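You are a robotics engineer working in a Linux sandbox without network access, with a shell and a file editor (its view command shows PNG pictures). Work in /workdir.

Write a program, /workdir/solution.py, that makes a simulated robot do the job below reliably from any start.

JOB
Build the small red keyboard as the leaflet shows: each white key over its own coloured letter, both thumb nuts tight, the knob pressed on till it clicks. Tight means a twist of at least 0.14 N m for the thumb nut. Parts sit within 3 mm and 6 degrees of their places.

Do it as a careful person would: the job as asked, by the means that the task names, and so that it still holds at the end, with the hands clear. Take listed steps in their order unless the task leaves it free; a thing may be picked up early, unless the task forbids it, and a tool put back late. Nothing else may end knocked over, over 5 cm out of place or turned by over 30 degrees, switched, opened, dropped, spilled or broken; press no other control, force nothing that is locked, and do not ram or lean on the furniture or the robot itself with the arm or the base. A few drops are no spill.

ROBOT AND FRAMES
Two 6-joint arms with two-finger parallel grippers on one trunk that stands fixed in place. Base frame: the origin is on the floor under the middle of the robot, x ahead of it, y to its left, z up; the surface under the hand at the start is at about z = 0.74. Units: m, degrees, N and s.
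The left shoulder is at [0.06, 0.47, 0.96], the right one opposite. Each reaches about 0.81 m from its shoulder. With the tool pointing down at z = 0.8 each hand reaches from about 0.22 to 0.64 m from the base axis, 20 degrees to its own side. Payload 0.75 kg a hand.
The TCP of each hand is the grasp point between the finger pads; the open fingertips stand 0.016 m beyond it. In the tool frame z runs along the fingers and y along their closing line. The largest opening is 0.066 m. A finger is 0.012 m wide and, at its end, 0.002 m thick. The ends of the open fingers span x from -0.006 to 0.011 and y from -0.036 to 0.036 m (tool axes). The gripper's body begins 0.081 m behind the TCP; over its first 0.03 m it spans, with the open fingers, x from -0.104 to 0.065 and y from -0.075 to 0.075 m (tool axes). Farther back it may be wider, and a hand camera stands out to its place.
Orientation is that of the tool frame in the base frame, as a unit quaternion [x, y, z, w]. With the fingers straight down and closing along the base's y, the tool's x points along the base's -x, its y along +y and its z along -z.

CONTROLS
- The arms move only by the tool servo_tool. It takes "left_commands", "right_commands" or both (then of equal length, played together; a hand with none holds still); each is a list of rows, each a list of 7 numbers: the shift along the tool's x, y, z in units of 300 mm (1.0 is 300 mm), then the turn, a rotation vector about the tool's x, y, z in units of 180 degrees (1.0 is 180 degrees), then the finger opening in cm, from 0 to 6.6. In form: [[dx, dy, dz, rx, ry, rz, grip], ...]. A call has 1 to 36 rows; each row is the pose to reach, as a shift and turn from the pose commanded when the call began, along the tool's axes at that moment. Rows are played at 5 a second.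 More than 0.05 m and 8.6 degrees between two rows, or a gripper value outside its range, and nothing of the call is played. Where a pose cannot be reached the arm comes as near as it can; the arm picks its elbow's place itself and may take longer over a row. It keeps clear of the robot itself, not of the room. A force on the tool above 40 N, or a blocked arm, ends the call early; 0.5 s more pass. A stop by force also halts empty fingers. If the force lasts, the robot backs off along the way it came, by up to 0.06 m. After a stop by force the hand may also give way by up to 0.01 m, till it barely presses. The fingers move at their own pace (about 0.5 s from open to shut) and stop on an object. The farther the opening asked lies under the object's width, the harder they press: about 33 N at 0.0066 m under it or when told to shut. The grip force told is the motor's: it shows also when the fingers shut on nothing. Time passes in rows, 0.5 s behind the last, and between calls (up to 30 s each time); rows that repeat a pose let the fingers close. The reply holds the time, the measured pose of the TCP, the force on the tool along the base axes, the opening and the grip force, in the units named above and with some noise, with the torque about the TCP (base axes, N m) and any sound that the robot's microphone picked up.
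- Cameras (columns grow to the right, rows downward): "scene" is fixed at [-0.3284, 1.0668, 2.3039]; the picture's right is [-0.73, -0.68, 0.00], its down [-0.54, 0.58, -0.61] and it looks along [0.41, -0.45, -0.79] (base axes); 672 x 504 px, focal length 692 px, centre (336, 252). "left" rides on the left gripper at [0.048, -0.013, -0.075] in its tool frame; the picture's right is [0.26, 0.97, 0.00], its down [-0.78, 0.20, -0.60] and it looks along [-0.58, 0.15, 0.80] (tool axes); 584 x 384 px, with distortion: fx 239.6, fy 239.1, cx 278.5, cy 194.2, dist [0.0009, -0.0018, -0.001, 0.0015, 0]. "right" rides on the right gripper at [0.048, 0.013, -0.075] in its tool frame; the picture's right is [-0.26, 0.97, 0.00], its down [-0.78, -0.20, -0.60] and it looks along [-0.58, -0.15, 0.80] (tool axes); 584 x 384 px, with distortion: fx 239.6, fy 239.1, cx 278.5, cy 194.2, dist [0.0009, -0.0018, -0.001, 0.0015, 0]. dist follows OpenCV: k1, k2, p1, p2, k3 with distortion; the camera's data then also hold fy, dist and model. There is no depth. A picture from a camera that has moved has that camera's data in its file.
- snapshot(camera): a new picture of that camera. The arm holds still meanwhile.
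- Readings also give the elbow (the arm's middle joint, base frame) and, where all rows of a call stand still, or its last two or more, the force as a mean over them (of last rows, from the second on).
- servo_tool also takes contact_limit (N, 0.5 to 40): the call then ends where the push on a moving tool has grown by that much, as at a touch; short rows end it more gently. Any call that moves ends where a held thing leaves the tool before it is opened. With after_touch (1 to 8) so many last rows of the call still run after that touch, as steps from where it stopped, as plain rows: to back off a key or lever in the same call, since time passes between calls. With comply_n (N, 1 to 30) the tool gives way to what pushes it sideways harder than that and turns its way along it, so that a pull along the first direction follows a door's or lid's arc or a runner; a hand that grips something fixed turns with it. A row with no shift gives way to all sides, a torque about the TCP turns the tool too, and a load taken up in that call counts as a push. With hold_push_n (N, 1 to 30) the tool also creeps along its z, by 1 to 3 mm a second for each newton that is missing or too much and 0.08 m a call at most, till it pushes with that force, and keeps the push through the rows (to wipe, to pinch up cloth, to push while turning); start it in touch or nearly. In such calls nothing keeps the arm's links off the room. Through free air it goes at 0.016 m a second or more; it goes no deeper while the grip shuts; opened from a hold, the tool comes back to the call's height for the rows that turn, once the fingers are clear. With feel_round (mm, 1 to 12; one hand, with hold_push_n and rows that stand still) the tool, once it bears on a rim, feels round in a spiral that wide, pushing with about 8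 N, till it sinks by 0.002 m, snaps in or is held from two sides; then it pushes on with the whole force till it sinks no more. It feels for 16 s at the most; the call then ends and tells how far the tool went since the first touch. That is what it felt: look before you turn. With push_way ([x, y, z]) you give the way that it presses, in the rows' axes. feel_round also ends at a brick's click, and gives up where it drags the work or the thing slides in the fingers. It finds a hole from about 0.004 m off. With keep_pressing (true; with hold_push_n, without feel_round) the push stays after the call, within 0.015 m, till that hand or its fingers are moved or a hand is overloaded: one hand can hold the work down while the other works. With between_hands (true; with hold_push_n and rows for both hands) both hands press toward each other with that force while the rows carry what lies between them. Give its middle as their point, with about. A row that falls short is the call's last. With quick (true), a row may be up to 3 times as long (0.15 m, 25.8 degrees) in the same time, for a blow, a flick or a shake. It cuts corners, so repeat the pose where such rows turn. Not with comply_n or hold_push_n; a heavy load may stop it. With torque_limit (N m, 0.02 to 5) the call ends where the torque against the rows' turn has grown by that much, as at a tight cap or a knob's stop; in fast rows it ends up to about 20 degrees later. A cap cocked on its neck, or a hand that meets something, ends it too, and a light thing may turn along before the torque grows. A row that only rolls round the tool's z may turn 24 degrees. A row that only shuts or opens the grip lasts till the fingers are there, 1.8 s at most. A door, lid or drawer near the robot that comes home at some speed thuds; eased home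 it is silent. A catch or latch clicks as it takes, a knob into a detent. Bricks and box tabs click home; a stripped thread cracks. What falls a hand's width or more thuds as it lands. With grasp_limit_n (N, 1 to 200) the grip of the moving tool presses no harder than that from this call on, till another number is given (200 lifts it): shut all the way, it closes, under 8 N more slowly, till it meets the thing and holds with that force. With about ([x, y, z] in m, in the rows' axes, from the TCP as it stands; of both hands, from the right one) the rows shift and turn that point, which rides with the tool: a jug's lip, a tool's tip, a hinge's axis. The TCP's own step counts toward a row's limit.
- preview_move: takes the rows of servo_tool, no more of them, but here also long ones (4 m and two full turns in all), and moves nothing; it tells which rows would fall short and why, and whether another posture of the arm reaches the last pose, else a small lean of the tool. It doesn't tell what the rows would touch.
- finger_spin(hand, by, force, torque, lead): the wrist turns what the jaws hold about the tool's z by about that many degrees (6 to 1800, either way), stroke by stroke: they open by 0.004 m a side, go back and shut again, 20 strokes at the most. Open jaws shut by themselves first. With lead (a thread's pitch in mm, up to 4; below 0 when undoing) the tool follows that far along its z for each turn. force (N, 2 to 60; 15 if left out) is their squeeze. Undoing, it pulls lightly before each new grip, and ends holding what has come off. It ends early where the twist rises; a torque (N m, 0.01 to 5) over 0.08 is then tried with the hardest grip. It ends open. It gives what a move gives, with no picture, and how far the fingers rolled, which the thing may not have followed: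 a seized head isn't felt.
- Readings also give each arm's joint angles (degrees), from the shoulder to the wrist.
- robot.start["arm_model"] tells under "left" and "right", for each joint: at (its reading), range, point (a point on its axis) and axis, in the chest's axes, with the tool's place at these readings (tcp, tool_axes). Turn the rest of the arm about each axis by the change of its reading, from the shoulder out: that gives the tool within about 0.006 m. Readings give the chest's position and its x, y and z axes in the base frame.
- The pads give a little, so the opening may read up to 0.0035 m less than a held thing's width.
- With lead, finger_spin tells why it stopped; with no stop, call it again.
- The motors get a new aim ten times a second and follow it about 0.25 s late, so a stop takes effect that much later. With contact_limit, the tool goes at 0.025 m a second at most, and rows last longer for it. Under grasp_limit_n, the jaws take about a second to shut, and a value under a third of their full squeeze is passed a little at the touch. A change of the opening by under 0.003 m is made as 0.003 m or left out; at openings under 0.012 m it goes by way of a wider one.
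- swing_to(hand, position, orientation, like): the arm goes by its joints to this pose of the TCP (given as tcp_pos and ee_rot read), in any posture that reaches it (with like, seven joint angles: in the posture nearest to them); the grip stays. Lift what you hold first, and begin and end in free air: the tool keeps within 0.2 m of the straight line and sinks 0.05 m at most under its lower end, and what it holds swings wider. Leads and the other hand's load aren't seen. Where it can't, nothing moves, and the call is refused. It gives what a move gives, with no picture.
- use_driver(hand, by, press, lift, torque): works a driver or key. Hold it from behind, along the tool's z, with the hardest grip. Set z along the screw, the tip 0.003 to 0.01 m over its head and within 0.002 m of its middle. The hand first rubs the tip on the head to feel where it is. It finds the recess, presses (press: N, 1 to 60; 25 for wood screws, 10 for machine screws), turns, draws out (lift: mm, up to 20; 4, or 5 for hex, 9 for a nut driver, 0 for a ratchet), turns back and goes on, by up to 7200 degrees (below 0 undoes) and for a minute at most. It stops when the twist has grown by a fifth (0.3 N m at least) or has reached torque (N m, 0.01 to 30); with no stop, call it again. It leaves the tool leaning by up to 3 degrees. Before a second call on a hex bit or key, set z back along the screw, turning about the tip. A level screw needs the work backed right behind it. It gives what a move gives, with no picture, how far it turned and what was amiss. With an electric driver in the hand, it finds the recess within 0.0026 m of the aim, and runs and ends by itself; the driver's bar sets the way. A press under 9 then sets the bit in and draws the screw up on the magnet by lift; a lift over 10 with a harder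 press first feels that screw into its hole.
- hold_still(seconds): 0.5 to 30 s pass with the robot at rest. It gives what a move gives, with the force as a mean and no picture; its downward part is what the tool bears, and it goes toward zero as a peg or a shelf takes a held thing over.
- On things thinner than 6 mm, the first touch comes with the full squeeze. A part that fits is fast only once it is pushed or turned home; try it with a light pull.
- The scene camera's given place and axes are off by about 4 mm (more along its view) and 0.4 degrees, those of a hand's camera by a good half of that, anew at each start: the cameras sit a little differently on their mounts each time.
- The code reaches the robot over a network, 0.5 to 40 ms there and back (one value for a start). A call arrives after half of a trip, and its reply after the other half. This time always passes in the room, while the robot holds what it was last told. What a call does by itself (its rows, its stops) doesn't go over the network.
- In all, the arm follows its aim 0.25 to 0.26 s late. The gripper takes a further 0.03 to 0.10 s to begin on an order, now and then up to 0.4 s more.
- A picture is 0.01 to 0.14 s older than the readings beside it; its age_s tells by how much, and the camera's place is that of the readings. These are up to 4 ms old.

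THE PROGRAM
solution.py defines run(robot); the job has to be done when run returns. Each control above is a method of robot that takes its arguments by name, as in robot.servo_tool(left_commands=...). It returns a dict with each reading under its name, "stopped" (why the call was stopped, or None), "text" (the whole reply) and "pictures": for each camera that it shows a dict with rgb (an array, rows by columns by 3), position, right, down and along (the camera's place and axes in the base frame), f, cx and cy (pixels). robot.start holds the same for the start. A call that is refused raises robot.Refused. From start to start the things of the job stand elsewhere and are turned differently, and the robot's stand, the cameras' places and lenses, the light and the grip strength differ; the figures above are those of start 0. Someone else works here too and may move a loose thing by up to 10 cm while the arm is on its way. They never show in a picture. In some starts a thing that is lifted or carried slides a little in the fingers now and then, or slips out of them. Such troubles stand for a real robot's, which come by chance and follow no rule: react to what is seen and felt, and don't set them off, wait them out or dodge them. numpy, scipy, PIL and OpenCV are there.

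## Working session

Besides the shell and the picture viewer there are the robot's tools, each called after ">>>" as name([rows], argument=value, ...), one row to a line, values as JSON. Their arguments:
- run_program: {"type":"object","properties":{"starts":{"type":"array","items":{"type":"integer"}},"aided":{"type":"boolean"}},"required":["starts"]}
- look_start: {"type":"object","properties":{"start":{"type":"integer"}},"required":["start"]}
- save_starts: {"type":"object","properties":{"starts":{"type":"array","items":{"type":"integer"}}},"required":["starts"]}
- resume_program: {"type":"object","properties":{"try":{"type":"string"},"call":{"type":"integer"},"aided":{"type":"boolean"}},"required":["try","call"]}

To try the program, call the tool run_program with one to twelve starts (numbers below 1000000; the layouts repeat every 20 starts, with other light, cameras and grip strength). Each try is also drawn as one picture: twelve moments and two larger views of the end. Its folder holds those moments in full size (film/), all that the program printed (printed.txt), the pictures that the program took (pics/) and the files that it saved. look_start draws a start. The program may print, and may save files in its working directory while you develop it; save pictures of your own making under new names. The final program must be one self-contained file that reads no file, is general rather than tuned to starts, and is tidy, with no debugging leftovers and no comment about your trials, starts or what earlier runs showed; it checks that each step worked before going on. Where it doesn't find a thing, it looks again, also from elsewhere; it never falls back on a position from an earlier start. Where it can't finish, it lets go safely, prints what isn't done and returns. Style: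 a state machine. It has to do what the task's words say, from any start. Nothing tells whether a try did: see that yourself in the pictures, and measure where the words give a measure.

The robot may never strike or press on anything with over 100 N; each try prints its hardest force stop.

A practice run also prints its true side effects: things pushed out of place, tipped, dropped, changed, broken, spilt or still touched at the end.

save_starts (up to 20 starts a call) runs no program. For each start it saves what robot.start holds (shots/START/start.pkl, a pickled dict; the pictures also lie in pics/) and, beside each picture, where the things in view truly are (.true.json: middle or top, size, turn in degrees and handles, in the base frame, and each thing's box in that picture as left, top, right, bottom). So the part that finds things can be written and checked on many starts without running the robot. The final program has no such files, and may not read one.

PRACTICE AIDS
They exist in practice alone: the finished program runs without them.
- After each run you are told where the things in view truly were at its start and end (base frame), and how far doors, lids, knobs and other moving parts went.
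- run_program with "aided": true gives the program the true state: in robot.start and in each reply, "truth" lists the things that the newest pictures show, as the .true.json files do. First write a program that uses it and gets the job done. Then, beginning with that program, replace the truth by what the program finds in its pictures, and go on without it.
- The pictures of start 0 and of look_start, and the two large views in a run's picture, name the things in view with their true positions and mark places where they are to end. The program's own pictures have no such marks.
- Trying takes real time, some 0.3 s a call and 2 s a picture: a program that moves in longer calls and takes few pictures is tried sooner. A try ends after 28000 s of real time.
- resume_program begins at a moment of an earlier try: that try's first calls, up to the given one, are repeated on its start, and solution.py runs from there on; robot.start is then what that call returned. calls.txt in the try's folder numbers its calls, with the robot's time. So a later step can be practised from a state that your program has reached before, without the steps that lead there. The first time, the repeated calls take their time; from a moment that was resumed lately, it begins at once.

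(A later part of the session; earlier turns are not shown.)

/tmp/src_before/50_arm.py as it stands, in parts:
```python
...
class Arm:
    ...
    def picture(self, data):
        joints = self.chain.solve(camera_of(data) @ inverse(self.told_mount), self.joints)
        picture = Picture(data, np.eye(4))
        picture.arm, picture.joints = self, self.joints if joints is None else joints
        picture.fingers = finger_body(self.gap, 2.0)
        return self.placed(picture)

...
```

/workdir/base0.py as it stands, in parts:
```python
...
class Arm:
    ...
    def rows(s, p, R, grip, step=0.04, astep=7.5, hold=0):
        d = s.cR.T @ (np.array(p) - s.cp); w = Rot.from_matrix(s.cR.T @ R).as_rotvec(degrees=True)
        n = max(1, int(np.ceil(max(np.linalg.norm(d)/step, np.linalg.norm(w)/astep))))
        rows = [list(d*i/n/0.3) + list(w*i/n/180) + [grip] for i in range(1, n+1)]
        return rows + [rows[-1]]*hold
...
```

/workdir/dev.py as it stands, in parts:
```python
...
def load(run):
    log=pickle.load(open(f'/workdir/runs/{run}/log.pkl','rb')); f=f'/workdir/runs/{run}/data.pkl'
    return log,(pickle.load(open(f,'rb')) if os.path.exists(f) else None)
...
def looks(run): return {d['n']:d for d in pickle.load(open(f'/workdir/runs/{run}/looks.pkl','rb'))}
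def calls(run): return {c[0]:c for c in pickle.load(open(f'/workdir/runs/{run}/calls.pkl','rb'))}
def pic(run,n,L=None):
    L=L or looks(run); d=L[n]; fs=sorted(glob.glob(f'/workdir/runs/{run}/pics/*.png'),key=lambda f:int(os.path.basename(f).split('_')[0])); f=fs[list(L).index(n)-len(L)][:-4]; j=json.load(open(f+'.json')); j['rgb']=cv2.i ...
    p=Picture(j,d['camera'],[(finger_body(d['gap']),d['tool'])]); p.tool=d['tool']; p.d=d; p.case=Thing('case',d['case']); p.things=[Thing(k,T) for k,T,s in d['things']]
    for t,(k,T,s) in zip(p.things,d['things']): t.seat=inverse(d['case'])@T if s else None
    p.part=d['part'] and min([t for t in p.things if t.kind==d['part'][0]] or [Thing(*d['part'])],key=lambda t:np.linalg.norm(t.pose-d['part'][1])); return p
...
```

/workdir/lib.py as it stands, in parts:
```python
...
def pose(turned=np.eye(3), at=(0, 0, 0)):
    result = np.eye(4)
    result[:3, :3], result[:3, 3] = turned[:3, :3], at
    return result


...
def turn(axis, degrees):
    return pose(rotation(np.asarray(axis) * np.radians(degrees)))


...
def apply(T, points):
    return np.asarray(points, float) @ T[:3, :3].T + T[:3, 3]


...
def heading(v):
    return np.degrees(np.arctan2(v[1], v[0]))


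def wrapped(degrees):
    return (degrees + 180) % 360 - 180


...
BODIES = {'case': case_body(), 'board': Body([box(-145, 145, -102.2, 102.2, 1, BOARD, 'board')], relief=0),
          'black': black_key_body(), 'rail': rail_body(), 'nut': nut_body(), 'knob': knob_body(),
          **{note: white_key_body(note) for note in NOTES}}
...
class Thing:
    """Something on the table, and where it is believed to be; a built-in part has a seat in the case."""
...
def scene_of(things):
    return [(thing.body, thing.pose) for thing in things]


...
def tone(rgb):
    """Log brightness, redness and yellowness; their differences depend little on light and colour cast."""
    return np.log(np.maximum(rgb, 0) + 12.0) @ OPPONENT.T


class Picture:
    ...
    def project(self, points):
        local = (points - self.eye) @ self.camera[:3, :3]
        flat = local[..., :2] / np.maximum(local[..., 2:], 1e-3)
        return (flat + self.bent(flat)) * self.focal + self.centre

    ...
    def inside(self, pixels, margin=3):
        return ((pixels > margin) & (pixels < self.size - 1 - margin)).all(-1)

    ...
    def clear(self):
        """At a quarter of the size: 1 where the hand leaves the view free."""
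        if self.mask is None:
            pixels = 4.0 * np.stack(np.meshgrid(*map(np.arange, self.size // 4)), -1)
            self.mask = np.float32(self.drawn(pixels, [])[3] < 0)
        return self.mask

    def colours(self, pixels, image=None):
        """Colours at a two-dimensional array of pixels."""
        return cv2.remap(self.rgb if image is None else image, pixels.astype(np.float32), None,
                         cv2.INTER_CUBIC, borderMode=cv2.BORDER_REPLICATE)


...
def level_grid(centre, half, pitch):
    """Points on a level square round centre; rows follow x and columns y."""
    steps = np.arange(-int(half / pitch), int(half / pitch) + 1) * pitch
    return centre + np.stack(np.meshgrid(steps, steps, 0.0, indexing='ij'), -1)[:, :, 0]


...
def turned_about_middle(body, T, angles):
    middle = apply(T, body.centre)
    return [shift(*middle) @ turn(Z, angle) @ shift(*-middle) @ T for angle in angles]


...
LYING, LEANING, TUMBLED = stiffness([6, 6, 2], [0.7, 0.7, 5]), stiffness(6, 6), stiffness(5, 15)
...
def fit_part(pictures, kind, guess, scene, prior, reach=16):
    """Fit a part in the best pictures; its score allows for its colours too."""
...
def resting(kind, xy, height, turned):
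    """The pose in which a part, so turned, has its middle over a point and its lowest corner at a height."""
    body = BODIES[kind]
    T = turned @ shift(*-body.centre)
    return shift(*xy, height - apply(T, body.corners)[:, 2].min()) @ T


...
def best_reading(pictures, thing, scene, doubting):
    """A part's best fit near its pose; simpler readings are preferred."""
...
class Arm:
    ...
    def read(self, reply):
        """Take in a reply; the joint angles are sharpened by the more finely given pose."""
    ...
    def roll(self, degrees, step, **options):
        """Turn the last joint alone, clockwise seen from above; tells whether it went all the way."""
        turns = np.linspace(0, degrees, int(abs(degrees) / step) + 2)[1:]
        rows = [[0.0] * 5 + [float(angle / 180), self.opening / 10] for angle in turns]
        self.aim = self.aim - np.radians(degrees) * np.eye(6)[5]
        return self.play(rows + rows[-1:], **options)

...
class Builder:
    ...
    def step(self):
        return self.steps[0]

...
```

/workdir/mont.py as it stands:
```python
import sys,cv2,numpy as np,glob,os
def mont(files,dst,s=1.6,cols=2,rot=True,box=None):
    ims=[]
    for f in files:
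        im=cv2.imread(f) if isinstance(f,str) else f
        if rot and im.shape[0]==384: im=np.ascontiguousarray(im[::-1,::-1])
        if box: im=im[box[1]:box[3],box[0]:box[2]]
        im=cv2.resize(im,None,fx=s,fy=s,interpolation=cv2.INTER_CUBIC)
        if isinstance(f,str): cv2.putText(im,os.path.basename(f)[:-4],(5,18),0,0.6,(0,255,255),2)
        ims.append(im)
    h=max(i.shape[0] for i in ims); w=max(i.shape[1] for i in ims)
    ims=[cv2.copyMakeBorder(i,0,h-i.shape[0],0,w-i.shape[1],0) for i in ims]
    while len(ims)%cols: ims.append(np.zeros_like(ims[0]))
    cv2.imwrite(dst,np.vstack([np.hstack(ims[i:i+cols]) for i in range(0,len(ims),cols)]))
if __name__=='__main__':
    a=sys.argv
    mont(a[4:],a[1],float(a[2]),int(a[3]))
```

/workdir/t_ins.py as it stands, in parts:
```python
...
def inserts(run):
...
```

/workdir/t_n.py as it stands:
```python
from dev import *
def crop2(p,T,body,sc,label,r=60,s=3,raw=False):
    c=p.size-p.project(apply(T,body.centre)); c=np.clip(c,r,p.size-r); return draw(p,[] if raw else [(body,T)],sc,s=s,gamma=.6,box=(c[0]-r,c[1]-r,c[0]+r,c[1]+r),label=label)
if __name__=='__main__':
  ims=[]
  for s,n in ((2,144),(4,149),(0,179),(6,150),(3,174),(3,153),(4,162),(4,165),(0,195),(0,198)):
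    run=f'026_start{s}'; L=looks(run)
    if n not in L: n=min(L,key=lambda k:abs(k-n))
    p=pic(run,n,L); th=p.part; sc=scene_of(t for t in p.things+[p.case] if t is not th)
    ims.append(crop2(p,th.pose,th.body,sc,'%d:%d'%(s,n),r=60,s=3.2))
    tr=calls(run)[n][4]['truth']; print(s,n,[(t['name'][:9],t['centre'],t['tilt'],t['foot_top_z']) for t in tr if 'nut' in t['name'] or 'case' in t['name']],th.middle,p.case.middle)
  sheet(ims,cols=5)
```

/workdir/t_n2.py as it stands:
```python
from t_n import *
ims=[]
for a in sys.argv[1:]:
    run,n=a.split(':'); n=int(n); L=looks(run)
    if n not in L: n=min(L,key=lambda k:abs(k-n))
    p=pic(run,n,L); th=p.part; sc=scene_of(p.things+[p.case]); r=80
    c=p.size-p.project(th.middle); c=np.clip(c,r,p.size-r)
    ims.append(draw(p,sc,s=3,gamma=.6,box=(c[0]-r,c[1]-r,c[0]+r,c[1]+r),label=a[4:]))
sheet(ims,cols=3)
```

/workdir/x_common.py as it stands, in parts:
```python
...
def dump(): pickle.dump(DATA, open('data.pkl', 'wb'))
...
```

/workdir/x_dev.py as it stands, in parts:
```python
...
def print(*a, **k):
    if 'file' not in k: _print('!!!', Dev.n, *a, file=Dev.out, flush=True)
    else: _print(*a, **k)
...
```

```bash
cd /workdir; export OMP_NUM_THREADS=1 OPENBLAS_NUM_THREADS=1; cat > t_held.py <<'E'
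from dev import *
import re
from t_ins import inserts
for run in sys.argv[1:]:
    txt=open(f'runs/{run}/dev.txt').read().split('\n'); rows={'w':[],'b':[]}; st=[]
    res={n:ok for n,s,ok,_ in inserts(run)}
    for i,l in enumerate(txt):
        m=re.match(r'(\d+) CHOOSE (.*)',l)
        if m: step=m[2]
        m=re.match(r'(\d+) ([A-Z_]+)',l)
        if m: st.append(m[2])
        if m and m[2]=='ALIGN' and st[-2]=='PICK' and 'held True' in txt[i+2] and step[0] in 'wb':
            v=np.array(txt[i+2].split('[')[1].strip(']').split(),float); nx=[x for x in txt[i+3:i+7] if 'INSERT' in x]
            ok=res.get(int(nx[0].split()[0])) if nx else None
            rows[step[0]].append((v,ok))
    W=np.array([v for v,_ in rows['w']])
    print(run[-3:],'white mean',W.mean(0).round(1),'sd',W.std(0).round(1))
    print('      ',' '.join('%s%s'%(v[[1,3,5]].round(1),{True:'',False:'F',None:'?'}[ok]) for v,ok in rows['b']))
E
python t_held.py $(ls runs | grep 029_)
```

```text
100 white mean [-0.7 -0.1 -0.4 -1.9  0.   0.1] sd [0.7 0.4 2.1 1.4 0.3 0.4]
       [ 0.   0.5 -0.1] [ 0.1 -1.1 -0.3] [ 0.4  0.6 -0.4]? [ 0.2 -0.8 -0.8] [ 0.1 -0.6 -0.1] [-0.1  0.8  0.3]? [ 0.2 -0.3 -0.1]F
101 white mean [ 0.4 -0.3  1.4 -2.4 -0.5 -0.1] sd [1.2 0.3 4.  0.9 1.2 0.6]
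       [ 0.1  0.5 -0.7] [-0.1  0.4 -0.5] [-0.1 -2.5 -0.1]? [-0.   0.3  0.6]? [ 0.2 -1.3 -0.5]? [ 0.2 -0.1 -0.6]? [-0.2 -1.3  0.4]?
105 white mean [ 0.5 -0.1  0.8 -1.7  0.4  0. ] sd [0.6 0.2 1.4 0.7 0.3 0.4]
       [ 0.1 -0.3 -0.2] [ 0.2  0.7 -0. ] [0.2 0.3 0.2]F [ 0.4  1.  -0.3] [ 0.  -0.1 -0. ] [0.1 0.3 0. ]F
106 white mean [ 0.5  0.   0.2 -1.5  0.1  0.4] sd [0.5 0.4 1.2 1.1 0.6 0.4]
       [ 0.1  0.5 -0.4] [-0.1 -2.6  0.1]? [ 0.1 -1.5 -0.1]F [ 0.1 -0.4 -0.6] [ 0.1  1.  -0.1]F [ 0.1 -0.8  0.1] [ 0.2 -1.  -0.4]? [ 0.4  1.7 -0.8]F [ 0.  -0.5  0.2] [0.  0.4 0.2]?
108 white mean [ 0.  -0.1  0.2 -2.2  0.4  0.2] sd [0.6 0.1 0.5 0.3 0.1 0.2]
       
109 white mean [ 0.1  0.1  0.9 -1.1  0.2  0.2] sd [0.7 0.3 0.9 0.9 0.3 0.2]
       [ 0.3  0.3 -0.1] [0.3 0.6 0.3]F [-0.  -0.4  0.3] [0.3 0.5 0.2]? [ 0.2  0.  -0. ] [0.3 0.4 0. ]? [0.3 0.2 0.1]F
112 white mean [ 0.3 -0.  -0.4 -1.2  0.2  0.1] sd [1.1 0.3 1.3 1.  0.2 0.3]
       [ 0.3  0.4 -0.5] [ 0.4 -0.5 -0.3]? [ 0.5  0.9 -0.3]? [ 0.3  0.1 -0.1]? [ 0.4  0.3 -0.2]?
113 white mean [-0.3  0.1 -0.4 -0.7 -0.5  0.2] sd [0.4 0.4 1.  1.  1.1 0.3]
       [-0.   0.3 -0.4]F [ 0.2  1.3 -0.5]F [-0.1 -0.1 -0.4] [-1.   7.2  1.3]F [-0.4 -1.7  0.5]? [-0.8  8.1 -0.5]F [ 0.   0.2 -0.7]? [ 0.1 -0.8 -0.3]F
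115 white mean [-0.2 -0.3  0.2 -2.   0.   0.2] sd [0.6 0.5 0.8 1.7 0.3 0.3]
       [2.1 5.3 0.9]F [1.3 4.3 2.7]F [ 0.1 -0.7  0.1] [-0.2 -0.2 -0.1] [ 0.1 -1.5  0.2] [0.1 0.3 0.3]? [ 0.1 -0.1 -0.2]? [ 0.   0.6 -0. ]? [ 0.1 -2.   0.7]?
116 white mean [ 0.8  0.1  0.8 -1.3 -0.5  0.1] sd [1.2 0.5 1.1 1.8 1.5 0.4]
       [ 0.1 -0.1 -0.3] [ 0.2  0.1 -0.1]F [0.7 3.7 3.3]? [ 0.4  0.8 -0. ] [-0.1 -0.9  0.2]? [ 0.2 -0.1  0.1]?
117 white mean [-0.2 -0.   0.1 -1.8  0.2 -0.2] sd [1.1 0.6 0.7 1.9 0.4 0.2]
       [ 0.1  0.3 -0.5] [-0.   0.5 -0.4]F [ 0.  -0.6 -0.5] [ 0.1 -1.5 -0.5]F [ 0.   0.2 -0.6] [ 0.2 -0.6 -0.5]? [ 0.1 -1.6 -0.7] [ 0.4 -1.2  0. ]?
119 white mean [ 0.2 -0.   0.6 -1.  -0.3  0.2] sd [0.6 0.2 0.7 0.8 1.2 0.3]
       [ 0.1  0.4 -0.2] [ 0.2  0.7 -0.2] [ 0.  -0.2 -0. ]? [0.4 1.1 0.4] [-0.1 -0.6 -0.6]?
```

```bash
cd /workdir; export OMP_NUM_THREADS=1 OPENBLAS_NUM_THREADS=1; awk '/CHOOSE black key 1/{f=1} f' runs/029_start115/dev.txt | head -11 | cut -c1-130; grep -E "stock" runs/029_start115/dev.txt | head -2 | cut -c1-700; cat > t_flip.py <<'E'
from dev import *
# every look at a lying black key before a pick: is the belief the right way round?
for run in sys.argv[1:]:
    L=looks(run); C=calls(run); out=[]
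    for n,d in L.items():
        if d['state'] in('inspect','pick') and d['part'][0]=='black':
            T=d['part'][1]; t=min(C[n][4]['truth'],key=lambda t:np.linalg.norm(1000*np.array(t['centre'])-apply(T,BODIES['black'].centre)))
            if abs(wrapped(t['yaw']-heading(T[:3,0])))>60 : out.append('%d%s'%(n,d['state'][0]))
    print(run,out)
E
python t_flip.py $(ls runs | grep 029_)
```

```text
401 CHOOSE black key 1
    plan black [446.7 601.6 762.6] tilt 1 left cost 1.0 tips [ 0.  -8.  16.5] pitch 0 open 25 
401 INSPECT
    [404] seen 0.77/183 [   2.6    0.5    2.5    9.9    3.5 -177.9]
    plan black [446.3 602.6 764.9] tilt 5 left cost 0.3 tips [ 0.  -8.  16.5] pitch 0 open 25 
404 PICK
    [408] hover 0.60/134 [ 0.2 -0.4  2.9  0.9  0.4  1. ]
    settle 2 calls 0.43
    gap 10.2 at [-0.  -0.3 -1.1  0.3 -0.  -0.3]
413 ALIGN
    [418] see_load 0.77/87 [-1.   0.6  1.5  2.9  5.3  0.9]
    stock 17 [('E', [478, 399, 757], 1), ('D', [360, -211, 757], 4), ("C'", [354, 2, 756], 0), ('B', [474, 481, 757], 0), ('F', [475, -190, 757], 0), ('A', [479, 56, 757], 0), ('G', [466, 645, 757], 0), ('knob', [375, -103, 758], 0), ('C', [470, 563, 757], 0), ('rail', [343, 592, 753], 0), ('nut', [507, -48, 753], 0), ('nut', [418, -42, 753], 0), ('black', [475, -141, 762], 0), ('black', [476, 440, 762], 0), ('black', [447, 601, 763], 2), ('black', [478, 7, 762], 1), ('black', [471, 521, 763], 1)]
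    stock 17 []
029_start100 ['647i', '650i', '901i', '905i', '926p']
029_start101 []
029_start105 []
029_start106 ['818p', '867i', '870i']
029_start108 []
029_start109 ['569i', '572i']
029_start112 ['668p']
029_start113 ['742p', '794i', '865p', '950i', '953i']
029_start115 ['408p', '456i', '460p', '522i']
029_start116 ['538p', '572i']
029_start117 []
029_start119 []
```

```bash
cd /workdir; export OMP_NUM_THREADS=1 OPENBLAS_NUM_THREADS=1; python t_n2.py 029_start115:404 029_start115:408 029_start106:818 029_start113:742 029_start116:538 029_start109:569
```

```text
(no output)
```

View /workdir/v/a.png

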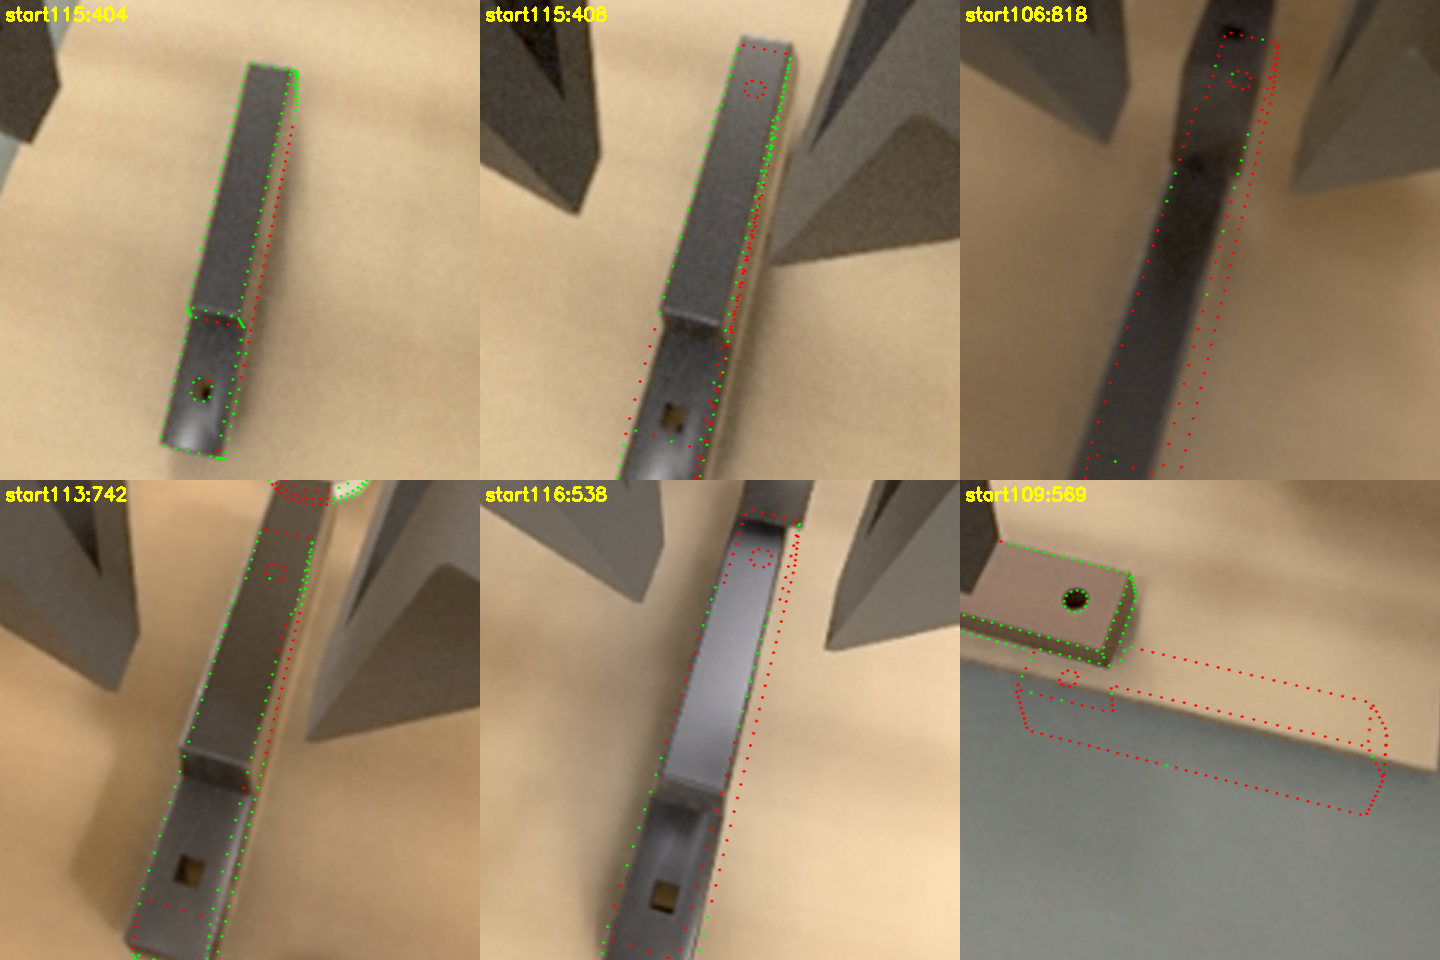

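```bash
cd /workdir/runs; show(){ echo "--- $1"; awk -v a=$2 -v b=$3 '/^[0-9]+ [A-Z]/{n=$1} n>=a&&n<=b' 029_start$1/dev.txt | grep -vE "follow_case|settle|see_load" | cut -c1-165; }; show 113 475 530; show 119 185 225; show 101 130 145; show 113 305 318; show 108 255 445
```

```text
--- 113
475 PICK
    [479] hover 0.84/191 [-0.2 -0.1  0.1  0.1  0.4  0. ]
    gap 21.8 at [-0.   0.7 -0.6 -0.   0.1 -0. ]
487 ALIGN
      [488]  stopped in row 5 (left hand): the held thing left the tool; the commanded pose is now the measured one
!!! 488 align: the part has slipped from the fingers
488 RECOVER
490 SEARCH
    forgot []
    stock 17 [("C'", [387, 43, 756], 0)]
    stock 17 []
499 CHOOSE white key C'
    plan C' [387.1  43.2 756.3] tilt 0 left cost 0.3 tips [  0. -30.  13.] pitch 0 open 36 
499 INSPECT
    [502] seen 0.83/177 [ 0.3 -0.4  1.7 -1.3  1.2  0.1]
    plan C' [387.   42.7 758. ] tilt 2 left cost 0.3 tips [  0. -30.  13.] pitch 0 open 36 
502 PICK
    [506] hover 0.00/192 [-4.8  0.9  2.1 -0.1  1.7  0.4]
507 SEARCH
    forgot []
    forgot []
    stock 17 [("C'", [418, 48, 755], 0)]
    stock 17 []
--- 119
185 CHOOSE white key F
    plan F [ 337.3 -162.4  757.8] tilt 2 right cost 4.3 tips [  0. -30.  13.] pitch 0 open 36 rest [401.9   0.  746. ] tilt 0
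185 INSPECT
    [188] seen 0.85/119 [-0.2 -0.1  0.2 -0.7  1.5 -0.1]
    plan F [ 337.3 -162.5  758. ] tilt 1 right cost 4.2 tips [  0. -30.  13.] pitch 0 open 36 rest [401.9   0.  746. ] tilt 0
188 PICK
    [192] hover 0.84/137 [-0.   0.1 -0.5  0.3 -0.   0.1]
    gap 21.9 at [ 1.1 -0.3  1.2  0.2  0.2 -0. ]
196 SET_DOWN
      [198]  stopped in row 5 (right hand): the held thing left the tool; the commanded pose is now the measured one
!!! 198 set_down: the part has slipped from the fingers
198 RECOVER
200 SEARCH
    forgot []
    stock 17 [('F', [322, -180, 750], 0)]
    stock 17 []
209 CHOOSE white key F
    plan F [ 322.4 -180.5  750.3] tilt 1 right cost 4.3 tips [  0. -30.  13.] pitch 0 open 36 rest [401.9   0.  746. ] tilt 0
209 INSPECT
    [212] seen 0.85/124 [-0.5 -0.1  1.7 -0.8  0.6  0. ]
    plan F [ 322.5 -180.   751.9] tilt 1 right cost 4.3 tips [  0. -30.  13.] pitch 0 open 36 rest [401.9   0.  746. ] tilt 0
212 PICK
    [216] hover 0.86/138 [ 0.2 -0.  -0.4  0.3 -0.1  0.1]
    gap 21.9 at [ 0.6 -0.8  2.3  0.2  0.2  0.4]
222 SET_DOWN
    held True [ 1.4  0.   1.8  0.2 -2.   0.8]
--- 101
133 CHOOSE white key D
    plan D [424.9 -10.7 756.1] tilt 1 left cost 1.9 tips [  0. -52.  13.] pitch 0 open 36 
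133 INSPECT
    [137] seen 0.85/145 [ 1.3  0.1  2.4 -0.8 -1.  -0. ]
    plan D [425.5 -11.6 758.4] tilt 1 left cost 1.7 tips [  0. -30.  13.] pitch 0 open 36 
137 PICK
    [141] hover 0.83/180 [ 0.4 -0.1 -0.  -0.1  1.5  0.2]
!!! 141 pick: a pose is out of reach
141 RECOVER
142 CHOOSE white key D
    plan D [425.7 -12.3 758.4] tilt 2 right cost 5.2 tips [  0. -30.  13.] pitch 0 open 36 rest [348.5 -30.  746. ] tilt 0
142 INSPECT
    [146] seen 0.84/149 [-1.1  0.2 -2.3  0.6 -1.  -0.4]
    plan D [425.3 -11.  756.1] tilt 0 left cost 1.7 tips [  0. -52.  13.] pitch 0 open 36 
--- 113
305 PICK
    [309] hover 0.83/133 [-0.5 -0.5  0.3 -0.3  1.4  0.1]
!!! 315 pick: a pose is out of reach
315 RECOVER
316 CHOOSE white key F
    plan F [437.3 -38.8 757.1] tilt 1 right cost 6.9 tips [  0. -52.  13.] pitch 0 open 36 rest [397.9  30.  746. ] tilt 0
316 INSPECT
    [320] seen 0.86/125 [-1.   1.6 -1.5 -0.3 -1.3 -0. ]
    plan F [439.2 -38.  755.5] tilt 1 left cost 5.5 tips [  0. -52.  13.] pitch 0 open 30 
--- 108
265 CHOOSE white key F
    plan F [ 376.2 -230.   813.5] tilt 90 right cost 7.1 tips [  0. -30.  16.] pitch 30 open 36 rest [356.2 -80.  746. ] tilt 0
265 INSPECT
    [271] seen 0.66/72 [ 1.2  0.5 -1.6  0.  -0.3  0.2]
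    [274] seen 0.61/125 [ 1.4 -0.8 -2.   0.1 -0.3  0.2]
    plan F [ 378.2 -231.4  812.7] tilt 90 right cost 7.1 tips [  0. -30.  16.] pitch 30 open 36 rest [356.2 -80.  746. ] tilt 0
274 PICK
    [280] hover 0.19/68 [-1.1  0.9  1.4  0.1 -0.1 -0.3]
281 SEARCH
    forgot []
    forgot []
    stock 16 []
    stock 16 []
333 CHOOSE white key F
333 SEARCH
    forgot []
    stock 16 []
    stock 16 []
342 CHOOSE white key F
342 SEARCH
    forgot []
    forgot []
    stock 16 []
    stock 17 [('F', [380, -311, 751], 88)]
394 CHOOSE white key F
    plan F [ 379.6 -310.7  751. ] tilt 89 right cost 12.8 tips [ -7.1 -30.   10. ] pitch 90 open 34 rest [ 376.2 -220.   813.5] tilt 90
394 INSPECT
    [397] seen 0.55/113 [-2.9 -1.  -0.6 -1.9  0.1  5.2]
    [400] seen 0.56/291 [-0.4  0.   0.2 -0.  -1.2  1. ]
    plan F [ 379.8 -310.7  751.7] tilt 88 right cost 12.9 tips [ -7.1 -30.   10. ] pitch 90 open 34 rest [ 376.2 -220.   813.5] tilt 90
400 PICK
    [404] hover 0.62/184 [ 0.5  0.5 -0.4  0.1 -0.3 -1.4]
    gap 18.9 at [ 0.3  0.3  0.8 -0.1  0.1  0. ]
409 SET_DOWN
    held True [-0.7 -1.5  1.3 -0.5  0.5 -0.9]
425 CHOOSE white key F
    plan F [ 376.2 -230.   813.5] tilt 90 right cost 7.3 tips [-4.6  3.  16. ] pitch 30 open 27 rest [356.2 -80.  746. ] tilt 0
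425 INSPECT
    [430] seen 0.14/52 [ 1.5  2.8 -3.3 -2.8  0.2 -5.6]
    [433] seen 0.07/95 [-3.3 -6.2 -0.9  0.1  0.2 -4.8]
433 SEARCH
    forgot []
    stock 16 []
    stock 17 [('F', [449, -227, 754], 91)]
443 CHOOSE white key F
    no plan F [ 449.2 -226.8  753.8]
!!! 443 white key F: no way to grip it
443 SEARCH
    forgot []
    forgot []
    stock 17 []
    stock 17 []
```

```bash
cd /workdir; export OMP_NUM_THREADS=1 OPENBLAS_NUM_THREADS=1; sed -n 80,100p dev.py; cat > t_hole.py <<'E'
from dev import *
def hole_contrast(picture,T):
    grid=apply(T,level_grid(np.array([0,31.5,20]),7,0.5))
    patch=cv2.blur(tone(picture.colours(picture.project(grid))),(4,4))
    diffs=[np.linalg.norm(patch-np.roll(patch,k,ax),axis=2) for k in(7,-7) for ax in(0,1)]
    return np.min(diffs,axis=0)[12:17,9:20].max()
rows=[]
for run in sys.argv[1:]:
    L=looks(run); C=calls(run)
    for n,d in L.items():
        if d['state'] not in('survey','inspect','pick') or (d['state']!='survey' and d['part'][0]!='black'): continue
        p=None
        if d['state']=='survey' and n%2: continue
        for t in C[n][4]['truth']:
            if t['size'][1]!=0.085 or t['tilt']>2 or t['foot_top_z'][0]>.75: continue
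            p=p or pic(run,n,L); T=resting('black',1000*np.array(t['centre'][:2]),1000*t['foot_top_z'][0],turn(Z,t['yaw']))
            px=p.project(apply(T,BODIES['black'].corners))
            if not p.inside(px).all() or p.colours(px[None]/4,p.clear()).min()<.5 and d['state']=='survey': continue
            if d['state']!='survey' and np.linalg.norm(T[:3,3]-d['part'][1][:3,3])>20: continue
            sc=scene_of([x for x in p.things if np.linalg.norm(x.pose[:3,3]-T[:3,3])>15])
            f=fit_part([p],'black',T,sc,LYING)
            if f.score<.45: continue
            g=best_reading([p],Thing('black',turned_about_middle(BODIES['black'],f.pose,[180])[0]),sc,False)
            rows.append((run[-3:],n,d['state'],np.linalg.norm(T[:3,3]-p.eye),f.score,g.score,hole_contrast(p,f.pose),hole_contrast(p,g.pose)))
pickle.dump(rows,open('/tmp/hole%s.pkl'%sys.argv[1],'wb'))
E
(python t_hole.py 029_start10{0,1,5,6,8,9} &  python t_hole.py 029_start11{2,3,5,6,7,9}; wait); python - <<'E'
import pickle,glob,numpy as np
np.set_printoptions(precision=2,suppress=True)
R=sum((pickle.load(open(f,'rb')) for f in glob.glob('/tmp/hole029*.pkl')),[])
for s in('survey','inspect','pick'):
    a=np.array([r[3:] for r in R if r[2]==s]); print(s,len(a),'score flips',(a[:,2]>a[:,1]).sum(),'hole flips',(a[:,4]>a[:,3]).sum())
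    print('  right',np.percentile(a[:,3],[0,2,10,25,50,90]),'wrong',np.percentile(a[:,4],[50,75,90,98,100]),'score diff',np.percentile(a[:,1]-a[:,2],[0,5,25,50]))
for r in R:
    if r[2]!='survey' and (r[6]<.12 or r[7]>.08): print(r[:3],np.array(r[3:]))
E
```

```text
    L=L or looks(run); d=L[n]; fs=sorted(glob.glob(f'/workdir/runs/{run}/pics/*.png'),key=lambda f:int(os.path.basename(f).split('_')[0])); f=fs[list(L).index(n)-len(L)][:-4]; j=json.load(open(f+'.json')); j['rgb']=cv2.imread(f+'.png')[...,::-1]
    p=Picture(j,d['camera'],[(finger_body(d['gap']),d['tool'])]); p.tool=d['tool']; p.d=d; p.case=Thing('case',d['case']); p.things=[Thing(k,T) for k,T,s in d['things']]
    for t,(k,T,s) in zip(p.things,d['things']): t.seat=inverse(d['case'])@T if s else None
    p.part=d['part'] and min([t for t in p.things if t.kind==d['part'][0]] or [Thing(*d['part'])],key=lambda t:np.linalg.norm(t.pose-d['part'][1])); return p
def raw_pic(run,n,L):
    fs=sorted(glob.glob(f'/workdir/runs/{run}/pics/*.png'),key=lambda f:int(os.path.basename(f).split('_')[0])); f=fs[list(L).index(n)-len(L)][:-4]; j=json.load(open(f+'.json')); j['rgb']=cv2.imread(f+'.png')[...,::-1]; return j
def fake_bench(start):
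    r=Rb(); r.start=pickle.load(open(f'/workdir/shots/{start}/start.pkl','rb')); return Bench(r),r
survey 84 score flips 4 hole flips 6
  right [0.03 0.06 0.17 0.55 0.9  1.25] wrong [0.07 0.1  0.12 0.15 0.17] score diff [-0.05  0.    0.05  0.14]
inspect 100 score flips 13 hole flips 1
  right [0.02 0.15 0.59 0.81 1.04 1.48] wrong [0.04 0.05 0.07 0.09 0.14] score diff [-0.26 -0.05  0.04  0.1 ]
pick 80 score flips 7 hole flips 0
  right [0.2  0.25 0.76 0.87 1.17 1.55] wrong [0.05 0.06 0.08 0.1  0.12] score diff [-0.15 -0.02  0.05  0.11]
('113', 965, 'inspect') [187.42   0.56   0.49   0.08   0.02]
('115', 628, 'inspect') [187.38   0.79   0.68   0.95   0.12]
('115', 653, 'inspect') [195.01   0.62   0.51   0.85   0.09]
('115', 754, 'pick') [156.2    0.74   0.64   0.78   0.12]
('116', 533, 'inspect') [187.98   0.55   0.49   0.93   0.14]
('116', 572, 'inspect') [191.05   0.7    0.43   1.59   0.08]
('116', 576, 'pick') [162.46   0.75   0.71   1.51   0.1 ]
('100', 499, 'pick') [158.56   0.65   0.49   1.34   0.08]
('100', 761, 'inspect') [188.45   0.73   0.55   1.13   0.08]
('100', 765, 'pick') [158.26   0.79   0.63   1.17   0.08]
('101', 441, 'pick') [147.7    0.68   0.47   1.23   0.08]
('105', 644, 'pick') [156.9    0.63   0.53   0.81   0.09]
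('105', 678, 'inspect') [183.02   0.82   0.72   0.96   0.09]
('105', 682, 'pick') [157.11   0.83   0.71   0.98   0.08]
('106', 570, 'inspect') [191.27   0.48   0.61   0.02   0.03]
('106', 976, 'pick') [154.62   0.68   0.49   1.03   0.09]
```

```bash
cd /workdir; export OMP_NUM_THREADS=1 OPENBLAS_NUM_THREADS=1; grep -l "held thing left" runs/*/dev.txt runs/*/printed.txt 2>/dev/null; python - <<'E'
from dev import *
for run,n in(('029_start113',488),('029_start119',198),('029_start119',674)):
    C=calls(run)
    for k in range(n-4,n+1):
        c=C[k]; s='left' if 'left_commands' in c[3] else 'right'
        print(run,k,c[1],len(c[3].get(s+'_commands',[])),c[4]['time_s'],c[4][s+'_tcp_pos'],c[4][s+'_finger_gap'],c[4].get('heard'))
E
grep -E "held (True|False)" runs/029_*/dev.txt runs/027_*/dev.txt | awk -F'[][]' '{split($2,a," "); if (a[1]>4||a[1]<-4||a[3]>4||a[3]<-4) print}' | wc -l
```

```text
runs/025_start11/dev.txt
runs/026_start0/dev.txt
runs/026_start3/dev.txt
runs/026_start4/dev.txt
runs/026_start6/dev.txt
runs/027_start2/dev.txt
runs/027_start7/dev.txt
runs/029_start113/dev.txt
runs/029_start119/dev.txt
runs/018_start10/printed.txt
029_start113 484 pick 9 882.2 [0.3621, 0.0432, 0.7971] 0.0365 None
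029_start113 485 pick 7 884.1 [0.3619, 0.0443, 0.7813] 0.0365 None
029_start113 486 pick 3 885.5 [0.3621, 0.044, 0.781] 0.0218 None
029_start113 487 pick 5 887.0 [0.3607, 0.0455, 0.7957] 0.0218 None
029_start113 488 align 7 889.0 [0.3596, 0.0464, 0.8525] 0.0 None
029_start119 194 pick 6 334.5 [0.3075, -0.1562, 0.7738] 0.036 None
029_start119 195 pick 3 335.9 [0.3073, -0.1559, 0.7737] 0.0219 None
029_start119 196 pick 4 337.2 [0.3071, -0.1564, 0.7881] 0.0219 None
029_start119 197 set_down 13 340.4 [0.3404, 0.4329, 0.9501] 0.066 None
029_start119 198 set_down 7 342.4 [0.307, -0.1573, 0.8452] 0.0 None
029_start119 670 pick 8 1155.6 [0.3992, 0.0508, 0.7756] 0.019 None
029_start119 671 pick 7 1157.5 [0.3981, 0.0523, 0.7728] 0.019 None
029_start119 672 pick 3 1158.9 [0.3981, 0.0523, 0.7727] 0.0116 None
029_start119 673 pick 6 1160.6 [0.3977, 0.0539, 0.791] 0.0116 None
029_start119 674 align 7 1162.9 [0.3976, 0.0552, 0.8609] 0.0 None
96
```

```bash
cd /workdir; export OMP_NUM_THREADS=1 OPENBLAS_NUM_THREADS=1; python - <<'E'
from dev import *
for run in '025_start11 026_start0 026_start3 026_start4 026_start6 027_start2 027_start7'.split():
    C=calls(run)
    for k,c in C.items():
        if 'held thing' in (c[4].get('stopped') or ''):
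            s='left' if 'left_commands' in c[3] else 'right'; g=max(j for j in range(1,k) if C[j][1]=='pick')
            print(run,k,c[1],c[4]['stopped'][:17],'since pick %.1f s'%(c[4]['time_s']-C[g][4]['time_s']),'moved',np.round(1000*(np.array(c[4][s+'_tcp_pos'])-C[g][4][s+'_tcp_pos'])),'gap',C[k-1][4][s+'_finger_gap'])
E
python - <<'E'
import re,glob,numpy as np
for f in sorted(glob.glob('/workdir/runs/029*/dev.txt')):
    txt=open(f).read().split('\n'); st=[]; out=[]
    for i,l in enumerate(txt):
        m=re.match(r'(\d+) CHOOSE (.*)',l)
        if m: step=m[2]
        m=re.match(r'(\d+) ([A-Z_]+)',l)
        if m: st.append(m[2])
        if m and m[2] in('ALIGN','SET_DOWN') and st[-2]=='PICK' and 'held' in txt[i+2]:
            v=np.array(txt[i+2].split('[')[1].strip(']').split(),float)
            if (abs(v[[0,2]])>3.5).any() or abs(v[4])>4: out.append((m[1],step[-5:],v[[0,2,4]].tolist()))
    print(f[18:26],out)
E
```

```text
025_start11 463 align stopped in row 4  since pick 19.5 s moved [3. 0. 8.] gap 0.0099
026_start0 251 run_down stopped in row 19 since pick 206.3 s moved [ 91. 286.  29.] gap 0.0224
026_start0 281 align stopped in row 12 since pick 14.0 s moved [-23. -47.  76.] gap 0.0211
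026_start0 304 pick stopped in row 5  since pick 2.2 s moved [ 0. -1. 17.] gap 0.0216
026_start3 278 run_down stopped in row 2  since pick 200.4 s moved [ 94. 342.  28.] gap 0.0056
026_start4 346 align stopped in row 14 since pick 19.6 s moved [-33. -48.  84.] gap 0.0212
026_start6 215 run_down stopped in row 2  since pick 188.1 s moved [116. 280.  28.] gap 0.0068
026_start6 246 align stopped in row 16 since pick 9.9 s moved [19. -4. 37.] gap 0.0213
start100 [('173', 'key D', [-1.5, -3.7, 0.1]), ('573', 'key 1', [-0.5, 10.6, -3.0]), ('621', 'key 1', [-0.4, 3.6, 5.7]), ('773', 'key 1', [-0.0, 10.5, -3.3])]
start101 [('161', 'key D', [2.1, 11.4, 0.6])]
start105 []
start106 [('524', 'key 1', [4.4, 1.5, -0.7]), ('823', 'key 2', [-9.5, 9.4, 7.9]), ('885', 'key 2', [7.4, 7.2, -8.6])]
start108 []
start109 [('672', 'key 2', [1.8, 4.1, 0.0])]
start112 []
start113 [('754', 'key 3', [-0.1, 5.9, 4.5]), ('804', 'key 3', [2.2, 10.5, -5.5]), ('880', 'key 3', [9.5, 3.0, 2.5])]
start115 [('466', 'key 1', [-3.3, 4.0, 2.3])]
start116 [('336', 'key B', [2.2, 0.8, -4.1]), ('544', 'key 1', [1.7, 4.0, -13.0]), ('580', 'key 1', [3.9, 3.2, -4.3])]
start117 [('676', 'key 1', [-0.8, 8.0, 4.2])]
start119 []Traceback (most recent call last):
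  File "<stdin>", line 7, in <module>
KeyError: 'left_finger_gap'
```

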